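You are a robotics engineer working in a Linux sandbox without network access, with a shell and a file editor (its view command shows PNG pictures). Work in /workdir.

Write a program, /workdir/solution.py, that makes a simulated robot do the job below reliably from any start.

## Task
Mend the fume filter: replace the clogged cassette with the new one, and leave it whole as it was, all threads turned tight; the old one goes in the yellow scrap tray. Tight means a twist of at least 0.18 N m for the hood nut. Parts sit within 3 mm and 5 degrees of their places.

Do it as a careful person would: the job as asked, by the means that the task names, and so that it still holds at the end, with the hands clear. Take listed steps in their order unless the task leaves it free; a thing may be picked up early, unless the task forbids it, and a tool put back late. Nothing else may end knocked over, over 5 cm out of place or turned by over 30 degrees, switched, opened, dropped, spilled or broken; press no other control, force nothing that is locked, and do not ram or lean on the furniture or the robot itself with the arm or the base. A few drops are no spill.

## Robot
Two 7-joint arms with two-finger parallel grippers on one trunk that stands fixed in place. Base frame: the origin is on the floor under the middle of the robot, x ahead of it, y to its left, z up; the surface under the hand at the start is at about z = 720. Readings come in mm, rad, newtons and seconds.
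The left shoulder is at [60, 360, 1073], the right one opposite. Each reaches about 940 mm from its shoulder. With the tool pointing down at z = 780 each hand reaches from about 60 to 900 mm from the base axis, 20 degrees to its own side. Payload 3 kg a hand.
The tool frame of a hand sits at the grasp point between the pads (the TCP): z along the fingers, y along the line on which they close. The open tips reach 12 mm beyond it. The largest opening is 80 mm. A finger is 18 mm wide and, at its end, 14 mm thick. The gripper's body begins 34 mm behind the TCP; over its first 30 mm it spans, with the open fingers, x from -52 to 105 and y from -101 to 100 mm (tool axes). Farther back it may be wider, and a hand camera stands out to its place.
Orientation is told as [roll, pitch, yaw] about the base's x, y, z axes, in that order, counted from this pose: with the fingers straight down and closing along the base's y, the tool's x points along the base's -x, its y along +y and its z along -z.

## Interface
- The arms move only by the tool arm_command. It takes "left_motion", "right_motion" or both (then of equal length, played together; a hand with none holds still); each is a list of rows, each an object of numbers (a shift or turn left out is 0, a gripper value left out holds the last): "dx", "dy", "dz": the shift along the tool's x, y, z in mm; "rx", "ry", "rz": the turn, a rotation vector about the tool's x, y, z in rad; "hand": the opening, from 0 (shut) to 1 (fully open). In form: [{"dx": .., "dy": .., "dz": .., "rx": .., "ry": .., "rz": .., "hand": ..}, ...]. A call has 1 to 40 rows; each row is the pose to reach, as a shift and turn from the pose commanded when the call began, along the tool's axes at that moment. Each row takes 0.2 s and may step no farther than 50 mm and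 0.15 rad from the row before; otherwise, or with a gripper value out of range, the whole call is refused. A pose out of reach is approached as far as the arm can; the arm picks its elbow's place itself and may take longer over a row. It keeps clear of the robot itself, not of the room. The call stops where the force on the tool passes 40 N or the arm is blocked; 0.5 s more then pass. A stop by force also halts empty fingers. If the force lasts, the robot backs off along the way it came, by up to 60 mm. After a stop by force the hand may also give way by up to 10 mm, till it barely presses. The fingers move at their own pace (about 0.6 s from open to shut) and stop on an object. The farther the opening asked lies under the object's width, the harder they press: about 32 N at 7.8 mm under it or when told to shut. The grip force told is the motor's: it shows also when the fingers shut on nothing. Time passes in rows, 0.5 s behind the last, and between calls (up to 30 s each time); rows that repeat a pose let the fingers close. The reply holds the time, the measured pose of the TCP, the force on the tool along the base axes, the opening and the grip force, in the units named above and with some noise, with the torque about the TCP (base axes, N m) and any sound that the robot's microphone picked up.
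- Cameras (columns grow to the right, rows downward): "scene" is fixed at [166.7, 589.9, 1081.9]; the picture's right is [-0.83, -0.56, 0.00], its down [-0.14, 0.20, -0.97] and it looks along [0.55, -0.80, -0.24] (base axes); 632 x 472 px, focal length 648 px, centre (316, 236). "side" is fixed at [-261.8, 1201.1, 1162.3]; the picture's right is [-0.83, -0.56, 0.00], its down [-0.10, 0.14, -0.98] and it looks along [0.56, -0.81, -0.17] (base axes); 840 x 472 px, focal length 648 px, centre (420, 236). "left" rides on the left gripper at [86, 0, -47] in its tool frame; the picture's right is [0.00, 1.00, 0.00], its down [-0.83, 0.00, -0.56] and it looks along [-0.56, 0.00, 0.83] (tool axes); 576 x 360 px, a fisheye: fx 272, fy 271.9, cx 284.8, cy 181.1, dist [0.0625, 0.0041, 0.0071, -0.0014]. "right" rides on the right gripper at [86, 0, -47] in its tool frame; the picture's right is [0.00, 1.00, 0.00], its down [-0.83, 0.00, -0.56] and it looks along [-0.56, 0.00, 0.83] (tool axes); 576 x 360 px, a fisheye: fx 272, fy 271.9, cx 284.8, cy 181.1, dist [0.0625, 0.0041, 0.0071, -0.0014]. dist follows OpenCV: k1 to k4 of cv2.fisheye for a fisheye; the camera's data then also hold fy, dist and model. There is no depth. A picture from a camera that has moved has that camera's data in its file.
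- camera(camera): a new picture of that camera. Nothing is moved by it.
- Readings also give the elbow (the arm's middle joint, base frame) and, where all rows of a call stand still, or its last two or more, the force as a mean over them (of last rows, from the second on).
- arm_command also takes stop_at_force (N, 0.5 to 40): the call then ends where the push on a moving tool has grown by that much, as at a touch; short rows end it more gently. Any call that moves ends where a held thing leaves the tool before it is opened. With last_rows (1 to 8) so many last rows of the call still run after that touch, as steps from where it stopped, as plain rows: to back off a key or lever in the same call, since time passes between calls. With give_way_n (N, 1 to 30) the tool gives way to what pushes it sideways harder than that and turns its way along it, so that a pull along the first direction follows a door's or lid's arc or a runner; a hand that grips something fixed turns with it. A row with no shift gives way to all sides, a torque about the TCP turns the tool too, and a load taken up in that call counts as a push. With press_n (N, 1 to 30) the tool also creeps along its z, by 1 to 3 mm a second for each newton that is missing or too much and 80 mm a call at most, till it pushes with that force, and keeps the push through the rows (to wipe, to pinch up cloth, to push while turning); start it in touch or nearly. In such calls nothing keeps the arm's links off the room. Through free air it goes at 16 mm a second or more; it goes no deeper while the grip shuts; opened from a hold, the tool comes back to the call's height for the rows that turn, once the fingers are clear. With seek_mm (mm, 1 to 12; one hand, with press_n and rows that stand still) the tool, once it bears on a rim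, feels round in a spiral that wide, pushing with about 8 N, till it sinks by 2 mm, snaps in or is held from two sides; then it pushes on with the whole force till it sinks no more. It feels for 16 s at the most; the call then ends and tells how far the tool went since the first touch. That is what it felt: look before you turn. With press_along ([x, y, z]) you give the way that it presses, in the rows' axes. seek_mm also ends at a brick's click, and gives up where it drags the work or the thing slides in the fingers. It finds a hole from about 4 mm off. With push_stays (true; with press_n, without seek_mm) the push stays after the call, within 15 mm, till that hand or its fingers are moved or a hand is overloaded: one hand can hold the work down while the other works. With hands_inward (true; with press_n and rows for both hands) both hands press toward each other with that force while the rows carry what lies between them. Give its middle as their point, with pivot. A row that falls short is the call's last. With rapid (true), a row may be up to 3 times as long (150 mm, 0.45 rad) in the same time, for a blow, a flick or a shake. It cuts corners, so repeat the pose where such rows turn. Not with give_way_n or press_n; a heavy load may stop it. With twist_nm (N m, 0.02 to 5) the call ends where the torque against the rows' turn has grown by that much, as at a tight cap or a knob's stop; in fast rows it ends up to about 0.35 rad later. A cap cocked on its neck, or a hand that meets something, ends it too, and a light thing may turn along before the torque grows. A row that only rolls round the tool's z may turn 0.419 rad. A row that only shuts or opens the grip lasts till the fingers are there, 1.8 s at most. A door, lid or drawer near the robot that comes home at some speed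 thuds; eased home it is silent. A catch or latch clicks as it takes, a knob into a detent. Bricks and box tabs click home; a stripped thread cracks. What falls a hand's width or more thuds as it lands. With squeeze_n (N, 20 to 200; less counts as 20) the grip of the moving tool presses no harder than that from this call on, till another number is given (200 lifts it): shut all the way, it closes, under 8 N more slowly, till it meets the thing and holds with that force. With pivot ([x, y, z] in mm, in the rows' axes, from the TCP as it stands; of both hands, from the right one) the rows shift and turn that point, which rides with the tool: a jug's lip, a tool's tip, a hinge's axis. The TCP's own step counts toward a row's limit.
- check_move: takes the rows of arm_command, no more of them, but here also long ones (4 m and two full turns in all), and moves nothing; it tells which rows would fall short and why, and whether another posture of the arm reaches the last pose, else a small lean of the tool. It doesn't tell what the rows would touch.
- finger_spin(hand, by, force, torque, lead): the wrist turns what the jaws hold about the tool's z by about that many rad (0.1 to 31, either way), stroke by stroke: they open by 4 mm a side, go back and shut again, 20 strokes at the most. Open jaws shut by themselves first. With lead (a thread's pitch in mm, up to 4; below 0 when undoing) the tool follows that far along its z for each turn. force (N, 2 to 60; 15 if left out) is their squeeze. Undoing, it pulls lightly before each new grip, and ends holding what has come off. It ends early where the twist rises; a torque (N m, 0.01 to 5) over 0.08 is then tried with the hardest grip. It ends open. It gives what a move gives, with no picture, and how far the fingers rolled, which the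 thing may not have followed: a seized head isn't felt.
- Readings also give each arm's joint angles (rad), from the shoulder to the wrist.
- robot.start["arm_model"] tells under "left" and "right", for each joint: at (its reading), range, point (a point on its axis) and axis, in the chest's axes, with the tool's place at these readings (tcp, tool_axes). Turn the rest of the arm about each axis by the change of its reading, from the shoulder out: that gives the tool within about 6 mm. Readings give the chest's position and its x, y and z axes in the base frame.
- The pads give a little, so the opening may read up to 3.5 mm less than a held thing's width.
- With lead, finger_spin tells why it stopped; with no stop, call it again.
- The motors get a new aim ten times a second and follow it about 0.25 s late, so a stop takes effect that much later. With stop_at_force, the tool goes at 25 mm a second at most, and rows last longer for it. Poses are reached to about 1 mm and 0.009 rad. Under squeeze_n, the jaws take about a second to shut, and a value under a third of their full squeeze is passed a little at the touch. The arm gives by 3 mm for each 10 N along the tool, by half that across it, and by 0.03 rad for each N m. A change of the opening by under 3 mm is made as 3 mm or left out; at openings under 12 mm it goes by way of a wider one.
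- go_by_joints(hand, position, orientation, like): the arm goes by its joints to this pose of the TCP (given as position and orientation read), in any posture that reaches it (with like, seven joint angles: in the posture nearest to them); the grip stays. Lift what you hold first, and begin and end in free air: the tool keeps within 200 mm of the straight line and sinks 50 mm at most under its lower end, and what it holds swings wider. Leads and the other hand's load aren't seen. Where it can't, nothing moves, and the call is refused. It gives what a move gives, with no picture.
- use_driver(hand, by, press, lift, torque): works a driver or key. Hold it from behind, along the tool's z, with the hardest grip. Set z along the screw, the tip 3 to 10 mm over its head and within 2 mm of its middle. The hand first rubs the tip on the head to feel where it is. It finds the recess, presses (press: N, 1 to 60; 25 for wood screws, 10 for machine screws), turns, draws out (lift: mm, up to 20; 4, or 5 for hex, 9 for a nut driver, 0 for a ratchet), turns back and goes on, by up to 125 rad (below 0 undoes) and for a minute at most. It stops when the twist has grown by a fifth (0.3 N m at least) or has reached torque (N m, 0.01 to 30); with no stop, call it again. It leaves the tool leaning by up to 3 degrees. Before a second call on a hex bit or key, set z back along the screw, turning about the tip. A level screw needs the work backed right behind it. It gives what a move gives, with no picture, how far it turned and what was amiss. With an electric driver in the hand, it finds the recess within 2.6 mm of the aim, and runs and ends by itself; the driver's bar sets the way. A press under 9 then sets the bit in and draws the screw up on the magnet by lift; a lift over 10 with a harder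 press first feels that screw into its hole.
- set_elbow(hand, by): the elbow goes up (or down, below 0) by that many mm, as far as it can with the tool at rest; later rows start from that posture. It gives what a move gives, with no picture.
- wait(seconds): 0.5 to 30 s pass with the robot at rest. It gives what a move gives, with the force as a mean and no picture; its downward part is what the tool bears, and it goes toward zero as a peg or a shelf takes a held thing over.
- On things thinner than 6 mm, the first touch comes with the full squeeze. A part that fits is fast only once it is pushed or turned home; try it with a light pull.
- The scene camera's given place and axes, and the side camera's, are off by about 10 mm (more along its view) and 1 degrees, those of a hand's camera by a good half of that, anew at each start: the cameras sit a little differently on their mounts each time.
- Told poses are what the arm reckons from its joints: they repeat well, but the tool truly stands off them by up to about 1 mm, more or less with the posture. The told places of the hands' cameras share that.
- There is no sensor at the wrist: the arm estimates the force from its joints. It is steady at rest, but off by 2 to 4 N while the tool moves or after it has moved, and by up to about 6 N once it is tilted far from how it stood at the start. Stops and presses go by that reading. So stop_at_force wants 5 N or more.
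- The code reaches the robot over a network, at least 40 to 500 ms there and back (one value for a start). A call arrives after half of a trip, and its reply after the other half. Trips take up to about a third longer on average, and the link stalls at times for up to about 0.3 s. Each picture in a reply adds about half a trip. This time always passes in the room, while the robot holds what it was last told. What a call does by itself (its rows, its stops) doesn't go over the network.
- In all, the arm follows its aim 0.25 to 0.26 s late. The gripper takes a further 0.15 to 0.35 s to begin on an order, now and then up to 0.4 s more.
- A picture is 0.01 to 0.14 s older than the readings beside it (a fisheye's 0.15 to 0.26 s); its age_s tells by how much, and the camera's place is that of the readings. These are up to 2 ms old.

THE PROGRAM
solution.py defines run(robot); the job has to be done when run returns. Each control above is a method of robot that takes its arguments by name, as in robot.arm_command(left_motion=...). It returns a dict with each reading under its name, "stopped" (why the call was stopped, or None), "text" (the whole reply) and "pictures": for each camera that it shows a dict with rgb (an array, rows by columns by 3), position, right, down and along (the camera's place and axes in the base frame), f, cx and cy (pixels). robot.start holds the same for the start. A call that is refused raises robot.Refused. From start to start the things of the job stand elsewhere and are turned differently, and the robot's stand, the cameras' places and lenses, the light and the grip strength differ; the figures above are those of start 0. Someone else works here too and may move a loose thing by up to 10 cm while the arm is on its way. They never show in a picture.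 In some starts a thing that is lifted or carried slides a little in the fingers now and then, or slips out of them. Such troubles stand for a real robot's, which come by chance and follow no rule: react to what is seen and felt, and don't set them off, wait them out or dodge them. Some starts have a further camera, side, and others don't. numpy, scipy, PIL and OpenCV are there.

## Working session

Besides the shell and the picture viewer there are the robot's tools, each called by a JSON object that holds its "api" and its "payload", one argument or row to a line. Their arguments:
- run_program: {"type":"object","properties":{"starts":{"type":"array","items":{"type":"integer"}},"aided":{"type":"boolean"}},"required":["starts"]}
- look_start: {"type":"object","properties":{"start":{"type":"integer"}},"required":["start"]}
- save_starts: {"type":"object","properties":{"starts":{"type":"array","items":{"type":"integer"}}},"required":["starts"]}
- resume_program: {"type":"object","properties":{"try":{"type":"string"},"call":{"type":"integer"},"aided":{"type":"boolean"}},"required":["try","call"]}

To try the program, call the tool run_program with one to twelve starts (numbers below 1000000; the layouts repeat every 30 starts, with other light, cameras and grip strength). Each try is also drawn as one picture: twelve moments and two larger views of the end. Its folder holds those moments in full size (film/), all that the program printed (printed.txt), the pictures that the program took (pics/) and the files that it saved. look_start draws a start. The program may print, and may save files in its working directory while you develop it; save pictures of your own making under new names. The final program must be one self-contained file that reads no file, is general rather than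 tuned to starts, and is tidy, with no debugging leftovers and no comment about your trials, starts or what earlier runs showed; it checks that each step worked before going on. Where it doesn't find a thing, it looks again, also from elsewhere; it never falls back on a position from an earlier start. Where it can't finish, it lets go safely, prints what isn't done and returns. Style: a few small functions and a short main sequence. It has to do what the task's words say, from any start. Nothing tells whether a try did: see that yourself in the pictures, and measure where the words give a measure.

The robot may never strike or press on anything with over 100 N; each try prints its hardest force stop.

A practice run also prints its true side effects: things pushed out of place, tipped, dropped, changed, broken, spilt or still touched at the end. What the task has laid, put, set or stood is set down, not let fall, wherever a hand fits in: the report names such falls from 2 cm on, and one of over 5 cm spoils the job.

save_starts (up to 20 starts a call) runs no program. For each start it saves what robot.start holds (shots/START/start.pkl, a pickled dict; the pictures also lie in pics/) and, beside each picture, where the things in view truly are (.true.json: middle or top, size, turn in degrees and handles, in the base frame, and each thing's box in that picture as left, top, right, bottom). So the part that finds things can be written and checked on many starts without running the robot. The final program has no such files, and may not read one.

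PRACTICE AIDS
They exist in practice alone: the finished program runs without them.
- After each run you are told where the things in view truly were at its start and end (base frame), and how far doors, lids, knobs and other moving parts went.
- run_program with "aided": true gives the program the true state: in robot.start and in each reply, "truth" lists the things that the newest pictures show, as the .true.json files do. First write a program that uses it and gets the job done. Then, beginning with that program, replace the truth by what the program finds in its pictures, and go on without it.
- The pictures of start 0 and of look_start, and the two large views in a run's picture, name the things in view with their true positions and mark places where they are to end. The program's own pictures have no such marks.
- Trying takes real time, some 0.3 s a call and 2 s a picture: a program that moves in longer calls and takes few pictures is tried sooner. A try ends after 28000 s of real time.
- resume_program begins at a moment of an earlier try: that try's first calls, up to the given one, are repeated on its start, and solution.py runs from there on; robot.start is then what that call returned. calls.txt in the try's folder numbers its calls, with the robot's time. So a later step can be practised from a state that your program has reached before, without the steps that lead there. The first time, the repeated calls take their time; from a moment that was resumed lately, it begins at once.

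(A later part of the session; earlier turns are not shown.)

```bash
cd /workdir; ls; wc -l src/*.py; cat src/a_shapes.py
```

```text
build.sh
dev
m.py
mont.py
ov.py
pics
runs
shots
solution.py
src
start0
t1.py
t10.py
t11.py
t12.py
t13.py
t14.py
t2.py
t20.py
t21.py
t22.py
t23.py
t3.py
t30.py
t31.py
t32.py
t33.py
t34.py
t4.py
t5.py
t6.py
t7.py
t8.py
t9.py
v
  186 src/a_shapes.py
  939 src/all.py
  127 src/b_vision.py
  127 src/c_arm.py
  499 src/d_job.py
 1878 total
"""Mend the fume filter: swap the clogged cassette for the new one and close it up tight.

Units are mm, rad and N. A pose is a 4x4 matrix in the base frame. A thing's frame lies in the
middle of its top face, x along its length; a hand's frame lies at the TCP, x the way that its
camera looks, z up.
"""
from dataclasses import dataclass
from functools import partial

import cv2
import numpy as np
from scipy.optimize import least_squares
from scipy.spatial.transform import Rotation

TABLE = 720.0
TRAVEL = TABLE + 180  # a hand at this height carries its load over the filter
ROD = 66.0            # each rod's distance from the middle of the filter
ROD_TOP = TABLE + 126
HOVER = 55.0          # how far over its grip the hand takes a last look
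SNUG = 0.08           # N m at the wrist that tell that a nut has met the hood
TIGHT = 0.25          # N m that it is then turned to
NIP = 0.42            # the further turn that it then gets, with the hardest grip
TRIES = 8
# The hand's poses for sighting the filter: its turn in degrees, its height, how far it stands back.
SIGHTS = [(45, 200, 20), (0, 180, 20), (-45, 200, 20), (-90, 210, 0), (-150, 210, 10), (0, 320, 120)]

# The workplace, from the middle of the filter's foot: x to the left, y to the front.
MAT = np.array([[-350, -25], [310, 210]])      # where things are set down
WITHIN = np.array([[-390, -105], [420, 260]])  # where they are looked for
LOOKOUTS = [(0, 130), (220, 130), (-220, 130), (130, 10), (-130, 10)]
FIXTURES = [  # the middle of each one's top, and half its length and width
    ((0, 0, 10), (108, 12)),       # the filter's brackets
    ((0, 0, 50), (86, 42)),        # its fan box
    ((0, 0, 126), (76, 28)),       # its stack
    ((0, -310, 70), (600, 200)),   # the foot of the leaflet stands
    ((620, 0, 95), (200, 400)),    # the kit on the next mat
    ((-590, 0, 180), (200, 400)),  # the high bench
]


class Mishap(Exception):
    """A step went wrong and is worth another try."""


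class Stuck(Exception):
    """The job cannot go on."""


# ---------------------------------------------------------------- poses

def pose(x=0.0, y=0.0, z=0.0, yaw=0.0):
    c, s = np.cos(yaw), np.sin(yaw)
    return np.array([[c, -s, 0, x], [s, c, 0, y], [0, 0, 1, z], [0, 0, 0, 1.0]])


def nudge(step):
    """The poses (..., 4, 4) for shifts and rotation vectors (..., 6)."""
    step = np.asarray(step, float)
    out = np.zeros(step.shape[:-1] + (4, 4))
    out[..., :3, :3] = Rotation.from_rotvec(step[..., 3:]).as_matrix()
    out[..., :3, 3], out[..., 3, 3] = step[..., :3], 1
    return out


def step_between(start, end):
    """The shift and rotation vector from one pose to another, in the axes of the first."""
    change = np.linalg.inv(start) @ end
    return np.r_[change[:3, 3], Rotation.from_matrix(change[:3, :3]).as_rotvec()]


def apply(frame, points):
    return points @ np.swapaxes(frame[..., :3, :3], -1, -2) + frame[..., None, :3, 3]


def heading(frame):
    return np.arctan2(frame[..., 1, 0], frame[..., 0, 0])


def wrap(angle):
    return (angle + np.pi) % (2 * np.pi) - np.pi


def raised(frame, by):
    return pose(z=by) @ frame


def level(frame, z):
    return pose(*frame[:2, 3], z, heading(frame))


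def apart(a, b):
    return np.linalg.norm(a[..., :2, 3] - b[..., :2, 3], axis=-1)


# ---------------------------------------------------------------- shapes

def outline(half_x, half_y, corner, x=0.0, z=0.0, spacing=3.0):
    """Points and outward normals (n, 6) round a rectangle with rounded corners."""
    half = np.array([half_x, half_y])
    u, v = (np.linspace(-h, h, int(2 * h / spacing) + 2) for h in half)
    rim = np.array([(a, b) for a in u for b in v if abs(a) == half_x or abs(b) == half_y])
    core = np.clip(rim, corner - half, half - corner)
    normal = (rim - core) / np.linalg.norm(rim - core, axis=1, keepdims=True)
    flat = np.zeros((len(rim), 1))
    return np.hstack([core + corner * normal + [x, 0], flat + z, normal, flat])


def cutout(*shape, **where):
    return outline(*shape, **where) * [1, 1, 1, -1, -1, -1]


def plate_edges(window):
    body, ears = outline(58, 28, 4), outline(76, 11, 9, spacing=2)
    holes = [cutout(3.5, 3.5, 3.5, x=x, spacing=1) for x in (-ROD, ROD)]
    return np.vstack([body[abs(body[:, 1]) > 13], ears[abs(ears[:, 0]) > 60], *holes, window])


@dataclass
class Patch:
    points: np.ndarray     # points at one height that show one colour
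    tint: tuple            # the shares of red, green and blue there
    light: float = 0.2     # its least brightness, as a multiple of the mat's


@dataclass
class Kind:
    edges: np.ndarray      # the sharp edges of its top
    patches: list          # its colours, that of its top first
    half: tuple            # half its length and width
    thick: float           # from its top face down to its foot
    tall: float = 0.0      # what stands above its top face
    turns: int = 2         # how many ways round it looks the same
    width: float = 0.0     # where it is gripped
    grip_z: float = 0.0    # the TCP's height over its top face in a grip
    offsets: tuple = (0,)  # how far ahead of the TCP its middle may lie, the best first

    def ways_round(self):
        return np.array([pose(yaw=2 * np.pi * i / self.turns) for i in range(self.turns)])

    def footprint(self, places):
        """For each place, points round the thing's foot."""
        return apply(places, outline(*self.half, 1, z=-self.thick, spacing=20)[:, :3])

    def grips(self):
        """The hand's poses in the thing's frame, and what speaks against each."""
        grips = [way @ pose(-offset, 0, self.grip_z) for offset in self.offsets for way in self.ways_round()]
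        return np.array(grips), np.repeat(self.offsets, self.turns) / 3

    def touches(self):
        """The same for a hand that rests its fingertips on the thing."""
        touches = [pose(yaw=i * np.pi / 6) @ pose(x, 0, self.tall + 12) for x in (0, -10) for i in range(12)]
        return np.array(touches), np.repeat((0, 3), 12)


def cassette(*colour):
    return Kind(plate_edges(cutout(53, 23, 0.5)), [Patch(outline(55.5, 25.5, 2), *colour)], (76, 28), 20,
                width=56, grip_z=-1, offsets=(4, 12, 20))


def on_both_rods(radius):
    return np.vstack([outline(radius, radius, radius, x=x) for x in (-ROD, ROD)])


GREY, RED, BLUE = (1 / 3, 1 / 3, 1 / 3), (0.65, 0.17, 0.18), (0.17, 0.26, 0.57)
NEW, FLEECE, CLOGGED = cassette(GREY, 1.6), cassette(BLUE), cassette((0.45, 0.33, 0.22))
HOOD = Kind(plate_edges(cutout(15, 15, 15, z=26, spacing=2)), [Patch(outline(54, 24, 4), GREY)], (76, 28), 8,
            tall=26, width=35, grip_z=15)
NUT = Kind(np.vstack([outline(12.3, 12.3, 12.3), cutout(3, 3, 3, spacing=0.75)]), [Patch(outline(8, 8, 8), RED)],
           (13, 13), 15, turns=12, width=25.3)
TRAY = Kind(outline(95, 50, 6), [Patch(outline(88, 43, 6), (0.54, 0.41, 0.05))], (95, 50), 25)
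TRAY_FLOOR = 4
TRAY_WALLS = [((92, 0), (3, 50)), ((-92, 0), (3, 50)), ((0, 47), (95, 3)), ((0, -47), (95, 3))]
FLEECE_FRONT = Patch(np.linspace([-50, 28, -33], [50, 28, -33], 21), BLUE)
FILTER = Kind(on_both_rods(12.3), [Patch(on_both_rods(8), RED), FLEECE_FRONT], (79, 28), 133)


@dataclass(eq=False)
class Thing:
    name: str
    kind: Kind
    seat: np.ndarray = None  # its place in the filter's frame
    pose: np.ndarray = None  # where it was last seen or felt

    def on_mat(self):
        return self.pose[2, 3] < TABLE + self.kind.thick + 2
```

```bash
cd /workdir; cat src/c_arm.py
```

```text
# ---------------------------------------------------------------- moving

class Arm:
    TOOL_AXES = np.array([-1, 1, -1, -1, 1, -1])  # from a hand's frame to the rows' axes
    WRIST_MIDDLE = -0.785
    WRIST_HEIGHT = 207

    def __init__(self, robot, side):
        self.robot, self.side = robot, side
        self.sign = 1 if side == "left" else -1
        self.shoulder = pose(60, 360 * self.sign, 1073)
        self.rest = pose(380, 350 * self.sign, TABLE + 380)
        self.mount = np.zeros(6)
        self.filter = None  # the filter's pose on the table, as this arm reckons it
        self.load = None    # the thing in the fingers
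        self.hold = None    # its pose in the hand's frame
        self.read(robot.start)

    def read(self, reply):
        self.pose = pose(*reply[f"{self.side}_position"])
        self.pose[:3, :3] = Rotation.from_euler("xyz", reply[f"{self.side}_orientation"]).as_matrix()
        self.wrist = reply[f"{self.side}_joint angles"][6]
        self.width = reply[f"{self.side}_grip_width"]
        self.stopped = reply["stopped"] or ""
        if self.load:
            self.load.pose = self.pose @ self.hold
        return reply

    def command(self, rows, **options):
        self.read(self.robot.arm_command(**{f"{self.side}_motion": rows}, **options))
        if self.load and abs(self.width - self.load.kind.width) > 8:
            lost, self.load = self.load, None
            lost.pose = level(lost.pose, TABLE + lost.kind.thick)
            raise Mishap(f"the {lost.name} slipped out of the fingers")

    def view(self):
        self.read(self.robot.wait(seconds=0.5))
        return View(self.robot.camera(camera=self.side)["pictures"][self.side], self.mount)

    def wrist_for(self, hands, near=WRIST_MIDDLE):
        """The last joint's angle at these poses, taken within half a turn of near."""
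        offset = hands[..., :2, 3] - self.shoulder[:2, 3]
        return near + wrap(self.sign * (heading(hands) - np.arctan2(offset[..., 1], offset[..., 0])) - near)

    def reach_left(self, hands):
        wrists = hands @ pose(z=self.WRIST_HEIGHT)
        return 720 - np.hypot(apart(wrists, self.shoulder) - 88, (wrists - self.shoulder)[..., 2, 3])

    def spare(self, hands):
        """What these poses leave of the arm's reach and of its wrist's turn, in mm."""
        return np.minimum(self.reach_left(hands), 50 * (2.6 - abs(self.wrist_for(hands) - self.WRIST_MIDDLE)))

    def within_reach(self, hand):
        while self.reach_left(hand) < 25:
            hand = pose(*(0.02 * (self.shoulder - hand)[:2, 3]), 5) @ hand
        return hand

    def leaned(self, hand):
        """At full stretch the hand leans out a little, which leaves the elbow some bend."""
        x, y = (hand - self.shoulder)[:2, 3] / apart(hand, self.shoulder)
        angle = np.clip((6 - self.reach_left(hand)) / self.WRIST_HEIGHT, 0, 0.05)
        return hand @ nudge([0, 0, 0, *angle * np.array([y, -x, 0]) @ hand[:3, :3]])

    def way_to(self, goal, step):
        """Poses along a straight line, turning the way round that the wrist allows."""
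        start, end = (np.r_[p[:3, 3], Rotation.from_matrix(p[:3, :3]).as_euler("xyz")] for p in (self.pose, goal))
        roll = self.sign * (self.wrist_for(goal) - self.wrist_for(self.pose, self.wrist))
        end[5] = start[5] + roll + wrap(end[5] - start[5] - roll)
        count = int(max(np.linalg.norm(end[:3] - start[:3]) / step, np.linalg.norm(end[3:] - start[3:]) / 0.12))
        return [self.leaned(nudge([*p[:3], *Rotation.from_euler("xyz", p[3:]).as_rotvec()]))
                for p in np.linspace(start, end, count + 2)[1:]]

    def move(self, goal, step=35, **options):
        """Go straight to goal; tells whether something stopped the hand on its way."""
        way = self.way_to(goal, step)
        for first in range(0, len(way), 24):
            steps = [step_between(self.pose, p) * self.TOOL_AXES for p in way[first:first + 24]]
            self.command([dict(zip(("dx", "dy", "dz", "rx", "ry", "rz"), s.tolist())) for s in steps], **options)
            if self.stopped:
                return True
        return False

    def go(self, goal, step=35):
        """Go to goal through free air, with care on the way down among the things."""
        care = {"stop_at_force": 15} if goal[2, 3] < min(self.pose[2, 3], TRAVEL) - 15 else {}
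        if self.move(goal, step, **care) or np.linalg.norm((goal - self.pose)[:3, 3]) > 8:
            raise Mishap(f"the {self.side} hand did not get where it was sent")

    def lower(self, goal, step=3):
        """Go gently down to goal; tells whether it touched something."""
        return self.move(goal, step, stop_at_force=6)

    def rise(self, z=TRAVEL):
        if self.pose[2, 3] < z - 5:
            self.go(raised(self.pose, z - self.pose[2, 3]), 10 if self.load else 25)

    def travel(self, goal):
        """Go to goal, over the top of the filter unless it is close by."""
        step = 25 if self.load else 35
        if apart(self.pose, goal) > 20 or abs(wrap(heading(goal) - heading(self.pose))) > 0.2:
            self.rise()
            if goal[2, 3] < TRAVEL:
                self.go(raised(goal, TRAVEL - goal[2, 3]), step)
        self.go(goal, step)

    def grip(self, width):
        """Set the opening. A stop halts the fingers, so the order is then given again."""
        for _ in range(3):
            self.command([{"hand": min(width / 80, 1.0)}] * 2)
            if not self.stopped:
                return
        raise Mishap(f"the {self.side} fingers are blocked")

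    def release(self):
        self.load = None
        self.grip(self.width + 6)

    def seek(self, force, radius):
        """Press straight down and feel round till the load sinks onto what it bears on."""
        down = -self.pose[2, :3] * self.TOOL_AXES[:3]
        self.command([{}] * 2, press_n=force, seek_mm=radius, press_along=down.tolist())

    def spin(self, by, **options):
        """Turn what is between the fingers; tells why it stopped."""
        self.read(self.robot.finger_spin(hand=self.side, by=by, force=30, **options))
        return self.stopped
```

```bash
cd /workdir; cat src/d_job.py
```

```text
# ---------------------------------------------------------------- knowing the bench

def hand_points(opening):
    """Points on the underside of a hand with its fingers that far open."""
    body = [(x, y, 34) for x in (-38, 0, 38) for y in np.linspace(-101, 101, 11)]
    camera = [(x, y, 34) for x in np.linspace(-105, 52, 9) for y in (-20, 20)]
    fingers = [(x, side * (opening / 2 + out), z) for x in (-9, 9) for side in (-1, 1)
               for out, z in ((0, -12), (14, -12), (26, 12))]
    return np.array(body + camera + fingers)


def gap(points, top, half):
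    """The least distance of each set of points from a box that stands on the table."""
    local = apply(np.linalg.inv(top), points)
    return np.maximum((abs(local[..., :2]) - half).max(-1), local[..., 2]).min(-1)


@dataclass
class Way:
    arm: Arm
    grip: np.ndarray
    goal: np.ndarray
    ease: float
    merit: float


class Bench:
    """The two arms, and what is known of the things before them."""

    def __init__(self, robot):
        self.arms = [Arm(robot, side) for side in ("left", "right")]
        self.filter = pose(700, 0, TABLE, np.pi / 2)  # till it is found, the middle of the arms' reach
        self.nuts = [Thing("hood nut", NUT, pose(x, 0, 133)) for x in (ROD, -ROD)]
        self.hood = Thing("inlet hood", HOOD, pose(z=118))
        self.fleece = Thing("fleece cassette", FLEECE, pose(z=110))
        self.clogged = Thing("clogged cassette", CLOGGED, pose(z=90))
        self.new = Thing("new cassette", NEW, pose(z=90))
        self.tray = Thing("scrap tray", TRAY)
        self.things = [*self.nuts, self.hood, self.fleece, self.clogged, self.new, self.tray]
        self.booked = {}   # room on the mat that is kept for a thing
        self.shunned = []  # places where setting a thing down has failed
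        self.working = self.arms[1]

    def use(self, arm):
        """Make this the working arm and clear the other away."""
        for other in self.arms:
            if other is not arm and apart(other.pose, other.rest) > 20:
                other.travel(other.rest)
        self.working = arm
        return arm

    def nearest(self, place):
        return min(self.arms, key=lambda arm: apart(arm.shoulder, place))

    def find(self, arm, kind, places, span, may_lie=None):
        """Look for a thing near the places from where the hand is, then from all over the mat."""
        found = detect(arm.view(), kind, places, span, may_lie)
        lookouts = [pose(*(self.filter @ pose(*spot))[:2, 3], TABLE + 350) for spot in LOOKOUTS]
        for lookout in sorted(lookouts, key=lambda p: apart(p, places[0])):
            if found is None:
                self.use(arm).travel(arm.within_reach(lookout))
                found = detect(arm.view(), kind, places, 450, may_lie)
        return found

    def may_lie(self, thing, points, eye):
        """Tells for each point whether it is on the bench and not in line with a thing of the same colour."""
        flat = apply(np.linalg.inv(self.filter), points)[..., :2]
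        free = ((flat > WITHIN[0]) & (flat < WITHIN[1])).all(-1)
        rays = (points - eye) / np.linalg.norm(points - eye, axis=-1, keepdims=True)
        for other in self.things:
            alike = other is not thing and other.kind.patches[0].tint == thing.kind.patches[0].tint
            if alike and other.pose is not None and apart(other.pose, self.filter) > 40:
                free &= np.linalg.norm(np.cross(rays, other.pose[:3, 3] - eye), axis=-1) > 1.3 * thing.kind.half[1]
        return free

    def locate(self, arm, thing, span=130):
        """Bring the thing's pose up to date: it may have been moved, or have fallen."""
        heights = [thing.pose[2, 3], TABLE + thing.kind.thick]
        if thing.seat is not None and apart(thing.pose, self.filter) < 120:
            heights += [TABLE + thing.seat[2, 3], ROD_TOP + thing.kind.thick]
        places = [level(thing.pose, z) for z in dict.fromkeys(np.round(heights))]
        found = self.find(arm, thing.kind, places, span, partial(self.may_lie, thing))
        if found is None:
            raise Stuck(f"the {thing.name} is nowhere to be seen")
        in_tray = thing is not self.tray and (abs(step_between(self.tray.pose, found)[:2]) < TRAY.half).all()
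        thing.pose = level(found, TABLE + TRAY_FLOOR + thing.kind.thick) if in_tray else found

    def look_round(self):
        for thing in filter(Thing.on_mat, self.things):
            self.locate(self.working, thing)

    def find_filter(self, arm):
        found = self.find(arm, FILTER, [raised(self.filter, FILTER.thick + off) for off in (0, -12, 12)], 450)
        if found is None:
            raise Stuck("the filter is nowhere to be seen")
        self.filter = level(found, TABLE)

    def sight_nuts(self, arm):
        """Look at the two nuts from all round, and give each sighting."""
        for yaw, height, back in SIGHTS:
            hand = pose(*self.filter[:2, 3], TABLE + height, np.radians(yaw) * arm.sign) @ pose(-back)
            self.use(arm).travel(arm.within_reach(hand))
            view = arm.view()
            for nut in self.nuts:
                found = detect(view, NUT, [self.filter @ nut.seat], 45)
                if found is not None:
                    yield view.picture, nut.seat, view.project(found[:3, 3])

    def calibrate(self, arm):
        """Work out the true place of the arm's camera, and the filter's."""
        for _ in range(3):
            mount, place, agreeing = fit_mount(list(self.sight_nuts(arm)), self.filter)
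            if agreeing >= 8:
                arm.mount, arm.filter, self.filter = mount, place, place
                return
            self.find_filter(arm)
        raise Stuck("the filter's nuts could not be made out")

    def survey(self):
        self.find_filter(self.arms[1])
        for arm, loose in zip(self.arms[::-1], (self.tray, self.new)):
            self.calibrate(arm)
            loose.pose = raised(self.filter, loose.kind.thick)
            self.locate(arm, loose, 450)
        self.filter = self.nearest(self.filter).filter
        for thing in (*self.nuts, self.hood, self.fleece, self.clogged):
            thing.pose = self.filter @ thing.seat
        self.book_spots()

    def boxes(self, without):
        loose = [(level(t.pose, t.pose[2, 3] + t.kind.tall), t.kind.half) for t in self.things if t is not without]
        walls = [(self.tray.pose @ pose(*top), half) for top, half in TRAY_WALLS if without.kind is NUT]
        return loose + walls + [(self.filter @ pose(*top), half) for top, half in FIXTURES]

    def ease(self, arm, thing, places, grips):
        """The margin of reach and room (mm, 10 will do) for the thing at each place in each grip."""
        hands = places[:, None] @ grips
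        points = apply(hands, hand_points(thing.kind.width + 24))
        feet = places[:, None, None, :3, 3] * [1, 1, 0]
        room = [np.where(gap(feet, *box) < 0, np.inf, gap(points, *box)) for box in self.boxes(thing)]
        return np.min([*room, arm.spare(hands)], axis=0).clip(max=10)

    def clearance(self, thing, places):
        """How far the thing at each place is from the others."""
        rims = thing.kind.footprint(places)
        return np.min([gap(rims, *box) for box in self.boxes(thing)], axis=0)

    def overhang(self, thing, places):
        """How far the thing at each place reaches over the mat's edge."""
        rims = thing.kind.footprint(np.linalg.inv(self.filter) @ places)[..., :2]
        return np.maximum(MAT[0] - rims, rims - MAT[1]).max(axis=(1, 2)).clip(min=0)

    def free_spot(self, thing, arms):
        """The poses of the thing at the best spot of the mat where these arms can handle it."""
        kind = thing.kind
        yaws = np.arange(0, 2 * np.pi / kind.turns, np.pi / 6)
        local = np.array([pose(x, y, kind.thick, yaw) for x in np.arange(*MAT[:, 0], 10)
                          for y in np.arange(*MAT[:, 1], 10) for yaw in yaws])
        spots = self.filter @ local
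        room = self.clearance(thing, spots)
        free = (room >= 6) & (self.overhang(thing, spots) < 0.01)
        if not free.any():
            raise Stuck(f"there is no room for the {thing.name}")
        merit = room.clip(max=20) / 2 - np.hypot(local[:, 0, 3] / 50, (local[:, 1, 3] - 30) / 20)
        spots, rims, merit = spots[free], kind.footprint(spots[free]), merit[free]
        for other in self.things:
            if other is not thing:
                place, finger_room = self.booked.get(other, other.pose), (30, other.kind.width / 2 + 26)
                clear = np.minimum(gap(rims, place, other.kind.half), gap(rims, place, finger_room))
                merit += 3 * clear.clip(max=12)
        for place in self.shunned:
            merit -= 100 * (apart(spots, place) < 80)
        for arm in arms:
            merit += 5 * self.ease(arm, thing, spots, kind.grips()[0][:kind.turns]).max(1)
        return spots[merit.argmax()] @ kind.ways_round()

    def book_spots(self):
        """Keep room for the large parts, and for a change of hands where no arm spans filter and tray."""
        if max(min(arm.reach_left(t.pose) for t in (self.clogged, self.tray)) for arm in self.arms) < 0:
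            self.booked[self.clogged] = self.free_spot(self.clogged, self.arms)[0]
        for thing in (self.fleece, self.hood):
            self.booked[thing] = self.free_spot(thing, [self.nearest(self.filter)])[0]

    def way(self, arm, thing, start, goals, holds=Kind.grips):
        """The arm's best way to bring the thing from start to one of the goals in one grip."""
        grips, cost = holds(thing.kind)
        ends = start[None], goals
        ease = np.minimum(*(self.ease(arm, thing, end, grips) for end in ends))
        wrists = sum(abs(arm.wrist_for(end[:, None] @ grips) - arm.WRIST_MIDDLE) for end in ends)
        stretch = sum(apart(arm.shoulder, end[0]) for end in ends)
        merit = ease - cost - wrists - stretch / 100 - apart(goals, goals[0])[:, None] / 5
        goal, grip = np.unravel_index(merit.argmax(), merit.shape)
        return Way(arm, grips[grip], goals[goal], ease[goal, grip], merit[goal, grip])

    def best_way(self, thing, target, holds=Kind.grips):
        """The better arm's way to one of the poses target(arm)."""
        ways = [self.way(arm, thing, thing.pose, target(arm), holds) for arm in self.arms]
        return max(ways, key=lambda way: way.merit)

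    def detour(self, thing, target):
        """Where no one grip spans the way to target, the way to a spot for a new grip; else None."""
        direct = self.best_way(thing, target)
        if direct.ease >= 3:
            return None
        taker = self.best_way(thing, lambda arm: thing.pose[None]).arm
        putter = max(self.arms, key=lambda arm: self.way(arm, thing, target(arm)[0], target(arm)).merit)
        legs = [(self.way(taker, thing, thing.pose, spot[None]), self.way(putter, thing, spot, target(putter)))
                for spot in self.free_spot(thing, {taker, putter})]
        there, onward = max(legs, key=lambda pair: pair[0].merit + pair[1].merit)
        return there if min(there.ease, onward.ease) > direct.ease + 3 else None

    def way_out(self, thing):
        """Where there is no room to grip a thing on the mat, the way to draw it clear; else None."""
        def ease(places):
            return np.max([self.ease(arm, thing, places, thing.kind.grips()[0]) for arm in self.arms], (0, 2))

        now = ease(thing.pose[None])[0]
        if now >= 3 or not thing.on_mat():
            return None
        places = np.array([pose(run * np.cos(angle), run * np.sin(angle)) @ thing.pose
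                           for angle in np.arange(24) * np.pi / 12 for run in range(10, 200, 10)])
        room = np.minimum.accumulate(self.clearance(thing, places).reshape(24, -1), axis=1).ravel()
        free = (room > 0) & (self.overhang(thing, places) <= self.overhang(thing, thing.pose[None]))
        gain = np.where(free, ease(places) - now, -np.inf)
        best = np.argmax(gain + room.clip(max=8) - apart(places, thing.pose) / 50)
        return self.best_way(thing, lambda arm: places[[best]], Kind.touches) if gain[best] > 3 else None


# ---------------------------------------------------------------- handling

def is_fast(arm):
    """Pull lightly at what the fingers hold; tells whether it stays."""
    return arm.move(raised(arm.pose, 8), 2, stop_at_force=6)


def unscrew(arm):
    for _ in range(6):
        if not is_fast(arm) or "come off" in arm.spin(-31, lead=-1.0):
            return
        arm.grip(0)
    raise Mishap("a hood nut does not come off")


def bears(arm, by, twist):
    """Turn the nut down by that much at most; tells whether it has reached the twist."""
    why = arm.spin(by, torque=twist)
    if why and "twist" not in why and "too hard" not in why:
        raise Mishap(f"turning a hood nut failed ({why})")
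    return bool(why)


def straddle(arm, thing, hand):
    """Put the open fingers round the thing."""
    arm.travel(raised(hand, 30 + thing.kind.tall / 2))
    arm.grip(thing.kind.width + 24)
    if all(arm.lower(hand, 5) for _ in range(3)):
        raise Mishap(f"something is in the way at the {thing.name}")


def approach(bench, arm, thing, grip):
    """Look at the thing from just above, and see that it is still where it was."""
    bench.use(arm).travel(raised(thing.pose @ grip, HOVER))
    arm.grip(thing.kind.width + 24)
    expected = thing.pose
    bench.locate(arm, thing)
    change = step_between(expected, thing.pose)
    if np.linalg.norm(change[:3]) > 15 or abs(change[5]) > 0.15:
        raise Mishap(f"the {thing.name} has moved")


def draw_clear(bench, thing):
    """Where a hand has no room to grip the thing, draw it along the mat under the fingertips."""
    way = bench.way_out(thing)
    if way is None:
        return
    arm = way.arm
    approach(bench, arm, thing, way.grip)
    arm.grip(12)
    arm.lower(raised(thing.pose @ way.grip, -6), 5)
    if not -4 < (arm.pose - thing.pose @ way.grip)[2, 3] < 14:  # one side of it may rest on something
        raise Mishap(f"the fingertips missed the {thing.name}")
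    arm.move(way.goal @ way.grip, 5, press_n=5)
    arm.go(raised(arm.pose, HOVER), 15)
    thing.pose = way.goal
    bench.locate(arm, thing)
    if bench.way_out(thing):
        raise Mishap(f"there is still no room round the {thing.name}")


def take(bench, arm, thing, grip):
    """Grip the thing, unscrew it if need be, and lift it."""
    approach(bench, arm, thing, grip)
    straddle(arm, thing, thing.pose @ grip)
    arm.grip(0)
    if abs(arm.width - thing.kind.width) > 3.5:
        raise Mishap(f"the fingers missed the {thing.name}")
    if thing.kind is NUT and apart(thing.pose, bench.filter @ thing.seat) < 8:
        unscrew(arm)
    arm.load, arm.hold = thing, np.linalg.inv(grip)
    arm.rise()


def hold_over(arm, place):
    """Bring the load to place, allowing for how it lies in the fingers; returns how far it has slid."""
    kind, before = arm.load.kind, arm.hold
    arm.travel(raised(place, 12) @ np.linalg.inv(before))
    seen = (apply(before, kind.edges[:, :3])[:, 0] < 0) | (kind.edges[:, 2] > 0) | (kind is NUT)
    turn = pose(yaw=heading(before))
    edges = np.hstack([apply(turn, kind.edges[seen, i:i + 3]) for i in (0, 3)])
    doubt = [0.5, 0.3, 4, 0, 0, 0] if kind is NUT else [6, 0.5, 4, 0, 0.08, 0.05 if kind is HOOD else 0.003]
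    score, found = refine(arm.view(), edges, arm.pose @ before @ turn.T, doubt, 0.25)
    now = np.linalg.inv(arm.pose) @ found @ turn
    slide = np.linalg.norm(step_between(before, now) * [1, 1, 1, ROD, ROD, ROD])
    sure = score > (0.25 if kind is HOOD else 0.4)
    if sure and slide > 4:
        arm.hold = now
    arm.go(place @ np.linalg.inv(arm.hold), 10)
    return slide if sure else np.inf


def set_down(bench, arm, goal):
    thing = arm.load
    bench.shunned.append(goal)
    hold_over(arm, raised(goal, 28))
    arm.lower(raised(goal, -10) @ np.linalg.inv(arm.hold))
    if thing.pose[2, 3] > goal[2, 3] + 7:
        raise Mishap(f"something lies where the {thing.name} was to go")
    arm.release()
    arm.go(raised(arm.pose, HOVER), 15)
    thing.pose = level(thing.pose, goal[2, 3])
    bench.shunned.pop()
    bench.booked.pop(thing, None)
    bench.locate(arm, thing)


def put_in_tray(bench, arm, goal):
    thing = arm.load
    set_down(bench, arm, goal)
    bench.locate(arm, bench.tray)
    ends = apply(np.linalg.inv(bench.tray.pose) @ thing.pose, thing.kind.edges[:, :3])
    if (abs(ends[:, :2]) > TRAY.half).any():
        raise Mishap(f"the {thing.name} is not in the tray")


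def meet_rods(arm, goal, force, radius, play):
    """Lower the load onto the rods and feel it in, unless it has slid by more than play."""
    thing = arm.load
    if hold_over(arm, level(goal, ROD_TOP + thing.kind.thick + 6)) > play:
        raise Mishap(f"the {thing.name} has slid in the fingers")
    arm.lower(raised(goal, -3) @ np.linalg.inv(arm.hold), 2)
    if thing.pose[2, 3] > goal[2, 3] + 1.5:
        arm.seek(force, radius)


def check_seat(arm, thing, seat):
    """Lift the open hand and see that the thing lies level on its seat."""
    arm.go(raised(arm.pose, HOVER + 10), 15)
    doubt = [0.3, 0.3, 3, 0, 0, 0] if thing.kind is NUT else [2, 2, 3, 0.02, 0.03, 0.03]
    score, found = refine(arm.view(), thing.kind.edges, seat, doubt)
    miss = step_between(seat, found)
    thing.pose = seat
    if score < 0.35 or np.linalg.norm(miss[:3]) > 3.5 or np.linalg.norm(miss[3:]) > 0.06:
        raise Mishap(f"the {thing.name} is not on its seat")


def put_on_rods(bench, arm, goal):
    thing = arm.load
    meet_rods(arm, goal, force=6, radius=5, play=12)
    if thing.pose[2, 3] > goal[2, 3] + 4:
        raise Mishap(f"the {thing.name} does not go down the rods")
    arm.release()
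    check_seat(arm, thing, goal)


def start_thread(bench, arm, goal):
    meet_rods(arm, goal, force=5, radius=4, play=4)
    arm.move(arm.pose @ pose(yaw=-2), press_n=5)
    if not is_fast(arm):
        raise Mishap("a hood nut has not caught its thread")
    arm.release()
    arm.rise()


def recover(bench, thing):
    """Get the working hand free and empty, and see afresh where the thing is."""
    arm = bench.working
    if arm.load:
        arm.rise()
        spots = bench.free_spot(thing, [arm])
        set_down(bench, arm, spots[bench.ease(arm, thing, spots, np.linalg.inv(arm.hold)[None]).argmax()])
    else:
        arm.grip(max(arm.width, thing.kind.width) + 6)
        arm.rise()
        bench.locate(arm, thing)


def carry(bench, thing, way, put):
    take(bench, way.arm, thing, way.grip)
    put(bench, way.arm, way.goal)


def bring(bench, thing, target, put):
    """Put the thing at one of the poses target(arm), by way of the mat if need be."""
    detour = bench.detour(thing, target)
    if detour:
        carry(bench, thing, detour, set_down)
    carry(bench, thing, bench.best_way(thing, target), put)


# ---------------------------------------------------------------- the job

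def park(bench, thing):
    if not thing.on_mat() or bench.overhang(thing, thing.pose[None])[0] > 5:
        carry(bench, thing, bench.best_way(thing, lambda arm: bench.free_spot(thing, [arm])), set_down)
    bench.booked.pop(thing, None)


def scrap(bench, thing):
    tray = bench.tray
    arm = bench.use(bench.nearest(tray.pose))
    arm.travel(arm.within_reach(pose(*tray.pose[:2, 3], TRAVEL + 20)))
    bench.locate(arm, tray)
    z = TRAY_FLOOR + thing.kind.thick - TRAY.thick
    inside = np.array([pose(x, 0, z) @ way for x in (0, -10, 10) for way in thing.kind.ways_round()])
    bring(bench, thing, lambda arm: tray.pose @ inside, put_in_tray)


def refit(bench, thing):
    ways = thing.kind.ways_round()[:1 if thing in (bench.hood, bench.fleece) else None]
    put = start_thread if thing.kind is NUT else put_on_rods
    bring(bench, thing, lambda arm: arm.filter @ thing.seat @ ways, put)


def run_down(bench, nut, twist=SNUG):
    """Turn the nut till it bears on the hood; returns the arm and its pose round the nut."""
    way = bench.best_way(nut, lambda arm: arm.filter @ nut.seat[None])
    arm, hand = bench.use(way.arm), raised(way.goal @ way.grip, 1)
    straddle(arm, nut, hand)
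    for _ in range(8):
        down = bears(arm, 31, twist)
        arm.go(hand)
        if down:
            return arm, hand
    raise Mishap("a hood nut does not come to bear")


def tighten(bench, nut):
    """Nip the nut up with the hardest grip, and feel that it turns no more."""
    arm, hand = run_down(bench, nut, TIGHT)
    arm.grip(0)
    arm.move(hand @ pose(yaw=-NIP))
    arm.release()
    if not bears(arm, 0.6, TIGHT):
        raise Mishap("a hood nut still turns")
    check_seat(arm, nut, arm.filter @ nut.seat)


def persist(bench, step, thing):
    """Do a step; where it goes wrong, free the hand, look again and try anew."""
    for attempt in range(TRIES):
        try:
            if attempt:
                recover(bench, thing)
            if attempt == 2:
                bench.look_round()
            draw_clear(bench, thing)
            return step(bench, thing)
        except Mishap as mishap:
            print(f"Trying again: {mishap}.")
    raise Stuck(f"no try with the {thing.name} worked")


def clear_away(bench):
    for arm in sorted(bench.arms, key=lambda a: a is not bench.working):
        try:
            if arm.load:
                recover(bench, arm.load)
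            arm.grip(arm.width + 6)
            arm.rise()
            arm.travel(arm.rest)
        except (Mishap, Stuck) as why:
            print(f"The {arm.side} hand is not clear: {why}.")


def run(robot):
    bench = Bench(robot)
    steps = [(park, thing) for thing in (*bench.nuts, bench.hood, bench.fleece)] + [(scrap, bench.clogged)]
    steps += [(refit, thing) for thing in (bench.new, bench.fleece, bench.hood, *bench.nuts[::-1])]
    steps += [(run_down, nut) for nut in bench.nuts] + [(tighten, nut) for nut in bench.nuts * 2]
    try:
        bench.survey()
        while steps:
            persist(bench, *steps[0])
            steps.pop(0)
    except (Mishap, Stuck, robot.Refused) as why:
        undone = (f"{step.__name__.replace('_', ' ')} the {thing.name}" for step, thing in steps)
        print(f"Stopped: {why}. Not done: {', '.join(undone)}.")
    clear_away(bench)
```

```bash
cd /workdir; cat src/b_vision.py; cat build.sh; cat dev/hooks.py; cat dev/sub.py; ls runs | tail -30
```

```text
# ---------------------------------------------------------------- seeing

class View:
    """A hand camera's picture; mount is the correction of the camera's told place."""

    def __init__(self, picture, mount=np.zeros(6)):
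        self.picture = picture
        told = np.eye(4)
        told[:3] = np.column_stack([picture[k] for k in ("right", "down", "along", "position")])
        self.camera = told @ nudge(mount)

    def project(self, points):
        lens = self.picture
        ray = (points - self.camera[:3, 3]) @ self.camera[:3, :3]
        radius = np.hypot(ray[..., 0], ray[..., 1]) + 1e-9
        angle = np.arctan2(radius, ray[..., 2])
        bent = angle * np.polyval([*lens["dist"][::-1], 1], angle ** 2) / radius
        return ray[..., :2] * bent[..., None] * [lens["f"], lens["fy"]] + [lens["cx"], lens["cy"]]

    def sample(self, points):
        """The colours at a grid of points (n, m, 3); NaN outside the picture."""
        image = cv2.GaussianBlur(self.picture["rgb"].astype(np.float32), (0, 0), 0.6)
        pixels = self.project(points).astype(np.float32)
        return cv2.remap(image, pixels, None, cv2.INTER_LINEAR, borderValue=(np.nan,) * 3)


def level_grid(centre, span, cell):
    """A level grid of points round centre, rows along x."""
    steps = np.arange(-span, span + cell / 2, cell)
    return centre + np.stack(np.broadcast_arrays(steps[:, None], steps, 0), -1)


def likeness(view, grid, patch):
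    """How much the patch's colour shows at its height by the grid, the bulk of the picture taken as grey."""
    pixels = view.picture["rgb"].reshape(-1, 3).astype(float)
    plain = pixels[np.ptp(pixels, axis=1) <= 0.35 * pixels.max(1)]
    colours = view.sample(grid + [0, 0, patch.points[0, 2]])
    colours = np.nan_to_num(colours / (np.median(plain, axis=0) + 1)) + 1e-3
    off = np.linalg.norm(colours / colours.sum(-1, keepdims=True) - patch.tint, axis=-1)
    return np.exp(-(off / 0.16) ** 2) * np.clip(4 * colours.mean(-1) / patch.light - 3, 0, 1)


def edge_field(colours, cell):
    """Each pixel's edge strength (0 to 1), with twice its direction as the phase."""
    shade = cv2.GaussianBlur(np.log(colours + 15), (0, 0), 0.8)
    along_x, along_y = np.gradient(shade, cell, axis=(0, 1))
    field = np.nan_to_num(((along_x + 1j * along_y) ** 2).mean(-1))
    return field / (abs(field) + 0.025 ** 2)


def gather(image, points, weights, cell):
    """For each pixel, the weighted mean of the image at these offsets from it."""
    index = np.round(points[:, :2] / cell).astype(int)
    size = abs(index).max()
    kernel = np.zeros((2 * size + 1,) * 2, np.float32)
    np.add.at(kernel, tuple((index + size).T), weights / len(points))
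    return cv2.filter2D(image.astype(np.float32), -1, kernel, borderType=cv2.BORDER_CONSTANT)


def search(view, kind, near, span, may_lie=None):
    """The kind's best match within span of a level pose, where it may lie: (score, pose)."""
    cell = 1.0 if kind is NUT else 2.0
    grid = level_grid(near[:3, 3], span + kind.half[0] + 30, cell)
    field, likes = edge_field(view.sample(grid), cell), [likeness(view, grid, patch) for patch in kind.patches]
    allowed = np.linalg.norm(grid - near[:3, 3], axis=-1) <= span
    if may_lie:
        allowed &= may_lie(grid, view.camera[:3, 3])
    edges, best = kind.edges[kind.edges[:, 2] == 0], (0.0, near)
    for yaw in heading(near) + np.radians([0] if kind is NUT else np.arange(-90, 90, 3)):
        rim, phase = apply(pose(yaw=yaw), edges[:, :3]), 2 * (np.arctan2(edges[:, 4], edges[:, 3]) + yaw)
        match = gather(field.real, rim, np.cos(phase), cell) + gather(field.imag, rim, np.sin(phase), cell)
        for like, patch in zip(likes, kind.patches):
            match *= gather(like, apply(pose(yaw=yaw), patch.points[:, :3]), 1.0, cell) * allowed
        if match.max() > best[0]:
            best = match.max(), pose(*grid.reshape(-1, 3)[match.argmax()], yaw)
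    return best


def edge_scores(view, edges, poses, probe):
    """For each pose, how well its edges part one even colour from others (0 to 1)."""
    inner, outer = (np.log(view.sample(apply(poses, edges[:, :3] + side * probe * edges[:, 3:])) + 15)
                    for side in (-1, 1))
    seen = np.isfinite(inner)
    own = np.where(seen, inner, 0).sum(1, keepdims=True) / (seen.sum(1, keepdims=True) + 1e-9)
    step, stray = abs(inner - outer).mean(-1), abs(inner - own).mean(-1)
    return np.nan_to_num(step / (step + 0.2) * np.exp(-(stray / 0.6) ** 2)).mean(-1)


def refine(view, edges, guess, doubt, finest=0.5):
    """The pose near guess whose edges fit best, given the doubt in each axis: (score, pose)."""
    random = np.random.default_rng(0)
    mean, scatter = np.zeros(6), np.eye(6)
    for probe in np.geomspace(min(0.7 * max(doubt), 2.5), finest, 16):
        steps = random.multivariate_normal(mean, scatter, 500, check_valid="ignore")
        merit = edge_scores(view, edges, guess @ nudge(steps * doubt), probe) - 0.002 * (steps ** 2).sum(1)
        best = steps[np.argsort(-merit)[:30]]
        scatter = 0.6 * (best - mean).T @ (best - mean) / len(best) + 0.2 * scatter
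        mean = best.mean(0)
    found = guess @ nudge(mean * doubt)
    return edge_scores(view, edges, found[None], 1.2)[0], found


def detect(view, kind, places, span, may_lie=None):
    """The pose of a thing of this kind near one of the places (the likeliest first), or None."""
    hits = [search(view, kind, near, span, may_lie) for near in places]
    score, found = max(hits, key=lambda hit: hit[0] + 0.1 * (hit is hits[0]))
    if score < 0.3:
        return None
    return refine(view, kind.edges, found, [2, 2, 0, 0, 0, 0 if kind is NUT else 0.03])[1]


def fit_mount(sightings, guess):
    """From sightings (picture, nut's seat, pixel): the camera's mount, the filter's pose, how many agree."""
    def misses(unknown):
        filter_pose = guess @ nudge([*unknown[6:8], 0, 0, 0, unknown[8]])
        out = [unknown[:3] / 5, unknown[3:6] / 0.012]
        for picture, seat, pixel in sightings:
            nut = (filter_pose @ seat)[:3, 3]
            mm_per_pixel = np.linalg.norm(nut - picture["position"]) / picture["f"]
            out.append((View(picture, unknown[:6]).project(nut) - pixel) * mm_per_pixel / 0.4)
        return np.concatenate(out)

    fit = least_squares(misses, np.zeros(9), loss="cauchy", x_scale=[1, 1, 1, .01, .01, .01, 1, 1, .01])
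    agreeing = (np.linalg.norm(fit.fun[6:].reshape(-1, 2), axis=1) < 2.5).sum()
    return fit.x[:6], guess @ nudge([*fit.x[6:8], 0, 0, 0, fit.x[8]]), agreeing

#!/bin/bash
cat src/a_shapes.py src/b_vision.py src/c_arm.py src/d_job.py > src/all.py
if [ "$1" = dev ]; then cat src/all.py dev/hooks.py > solution.py; else cp src/all.py solution.py; fi
python3 -c "import ast;ast.parse(open('solution.py').read())"


# ================= development hooks =================
_log = open("log.txt", "w")
_state = {"t": 0.0, "truth": [], "calls": 0, "text": "", "reply": {}, "goal": np.eye(4)}
def _p(*a):
    print("%6.1f #%d" % (_state["t"], _state["calls"]), *a, file=_log, flush=True)
def _f(v, n=1):
    return "[" + " ".join(("%." + str(n) + "f") % x for x in v) + "]"
def _pose(P):
    e = np.degrees(Rotation.from_matrix(P[:3, :3]).as_euler("xyz"))
    return _f(P[:3, 3]) + _f(e)
def _true(thing):
    name = {"scrap tray": "yellow scrap tray"}.get(thing.name, thing.name)
    c = [t for t in _state["truth"] if t.get("name") == name and "centre" in t]
    if not c:
        return "no truth"
    mid = thing.pose @ [0, 0, (thing.kind.tall - thing.kind.thick) / 2, 1]
    t = min(c, key=lambda t: np.linalg.norm(np.array(t["centre"]) - mid[:3]))
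    return "est-true %s dyaw %.1f tilt %s" % (_f(mid[:3] - t["centre"]), (np.degrees(heading(thing.pose)) - t.get("yaw", 0) + 90) % 180 - 90, t.get("tilt"))
class _Robot:
    def __init__(self, r):
        self._r = r; self.start = r.start; self.Refused = r.Refused
    def __getattr__(self, name):
        f = getattr(self._r, name)
        def call(**k):
            _state["calls"] += 1
            try:
                r = f(**k)
            except self._r.Refused as e:
                _p("REFUSED", name, e); raise
            _state["t"] = r.get("time_s", _state["t"]); _state["truth"] = r.get("truth", _state["truth"]); _state["text"] = r.get("text", ""); _state["reply"] = r if "left_position" in r else _state["reply"]
            if r.get("stopped") and name == "arm_command" and "stop_at_force" not in k and "seek_mm" not in k:
                _p("STOP", r["stopped"])
            if "thud" in r.get("text", "") or "crack" in r.get("text", ""):
                _p("SOUND", [l for l in r["text"].splitlines() if "thud" in l or "crack" in l])
            if _state["t"] > 2300 and not _state.get("late"):
                _state["late"] = 1; raise Stuck("dev time limit")
            return r
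        return call
def _wrap(owner, name, after=None, before=None):
    f = getattr(owner, name) if owner else globals()[name]
    def g(*a, **k):
        if before: before(*a, **k)
        try:
            r = f(*a, **k)
        except (Mishap, Stuck) as e:
            if not getattr(e, "_seen", 0): _p("!!", type(e).__name__, e, "in", name)
            e._seen = 1; raise
        if after: after(r, *a, **k)
        return r
    g.__name__ = name
    setattr(owner, name, g) if owner else globals().__setitem__(name, g)
def _ft(arm):
    r = _state["reply"]; return "F" + _f(r[arm.side + "_wrist_force"]) + " M" + _f(r[arm.side + "_moment"], 2) + " w %.1f" % arm.width
_wrap(None, "persist", before=lambda b, s, t: _p("=====", s.__name__, t.name))
_wrap(None, "recover", before=lambda b, t: _p("--- recover", t.name))
_wrap(None, "carry", before=lambda b, t, w, put: _p("carry", w.arm.side, "grip", _pose(w.grip), "goal", _pose(w.goal), "ease %.1f" % w.ease, put.__name__))
_wrap(None, "search", after=lambda r, v, k, near, span, may_lie=None: span > 50 and (r[0] < 0.55) and _p("   search z %.0f span %.0f -> %.2f" % (near[2, 3], span, r[0])))
_wrap(None, "refine", after=lambda r, v, e, g, d, finest=0.5: d[2] > 0 and _p("   refine %.2f" % r[0], _f(step_between(g, r[1]) * [1, 1, 1, 57.3, 57.3, 57.3])))
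_wrap(None, "fit_mount", after=lambda r, s, g: _p("mount", len(s), r[2], _f(r[0] * [1, 1, 1, 57.3, 57.3, 57.3], 2), "filter", _pose(r[1])))
_wrap(Bench, "locate", after=lambda r, b, arm, t, span=130: _p("  locate", t.name, _pose(t.pose), _true(t)))
_wrap(None, "take", after=lambda r, b, arm, t, g: _p("  taken", _ft(arm), _true(t)))
_wrap(None, "hold_over", after=lambda r, arm, place: _p("  hold_over slide %.1f" % r, "hold", _pose(arm.hold), _true(arm.load)))
_wrap(Arm, "lower", after=lambda r, arm, goal, step=3: _p("  lower", r, "off", _f((arm.pose - goal)[:3, 3]), _ft(arm), _true(arm.load) if arm.load else ""))
_wrap(Arm, "seek", after=lambda r, arm, f, rad: _p("  seek", arm.stopped, _pose(arm.pose), _state["reply"].get("the %s tool went since the first touch" % arm.side), _ft(arm)))
def _yaws():
    return [(int(t["yaw"]), int(t["centre"][2])) for t in sorted([t for t in _state["truth"] if t.get("name") == "hood nut"], key=lambda t: -t["centre"][1])]
_wrap(Arm, "spin", after=lambda r, arm, by, **k: _p("  spin", by, "rolled", _state["reply"].get("fingers rolled"), _state["reply"].get("strokes"), r[:40], _pose(arm.pose), _yaws(), "CRACK" if "crack" in _state["text"] else ""))
_wrap(None, "check_seat", after=lambda r, arm, t, seat: _p("  seated", _true(t), _yaws()))
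_wrap(Arm, "move", after=lambda r, arm, goal, step=35, **k: (("press_n" in k) or (goal[2, 3] > 860 and "stop_at_force" in k and step == 2)) and _p("  move", k, r, _pose(arm.pose), _ft(arm)))
_wrap(Bench, "way_out", after=lambda r, b, t: r and _p("  way_out", r.arm.side, _pose(r.grip), "goal", _pose(r.goal), "ease %.1f" % r.ease))
for _n in ("approach", "draw_clear", "run_down", "straddle", "set_down", "put_in_tray", "meet_rods", "put_on_rods", "start_thread", "tighten", "unscrew", "bears"):
    _wrap(None, _n)
_wrap(Arm, "go", before=lambda arm, goal, step=35: _state.__setitem__("goal", goal), after=lambda r, arm, goal, step=35: np.linalg.norm((goal - arm.pose)[:3, 3]) > 2.5 and _p("  go short", _pose(goal), _pose(arm.pose)))
_run = run
def run(robot):
    try:
        _run(_Robot(robot))
    finally:
        _p("END last goal", _pose(_state["goal"]))
def sub(path, old, new):
    s=open(path).read(); assert s.count(old)==1,(path,old,s.count(old)); open(path,'w').write(s.replace(old,new))
A='src/a_shapes.py'; B='src/b_vision.py'; C='src/c_arm.py'; D='src/d_job.py'
029_start160
029_start163
030_start200
030_start201
030_start202
030_start203
030_start204
030_start205
030_start206
030_start207
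030_start208
030_start209
030_start210
030_start211
031_start201
032_start201
033_start201
034_start210
035_start210
036_start201
037_start131
037_start163
037_start204
037_start208
037_start209
037_start210
038_start204
039_start204
040_start204
041_start204
```

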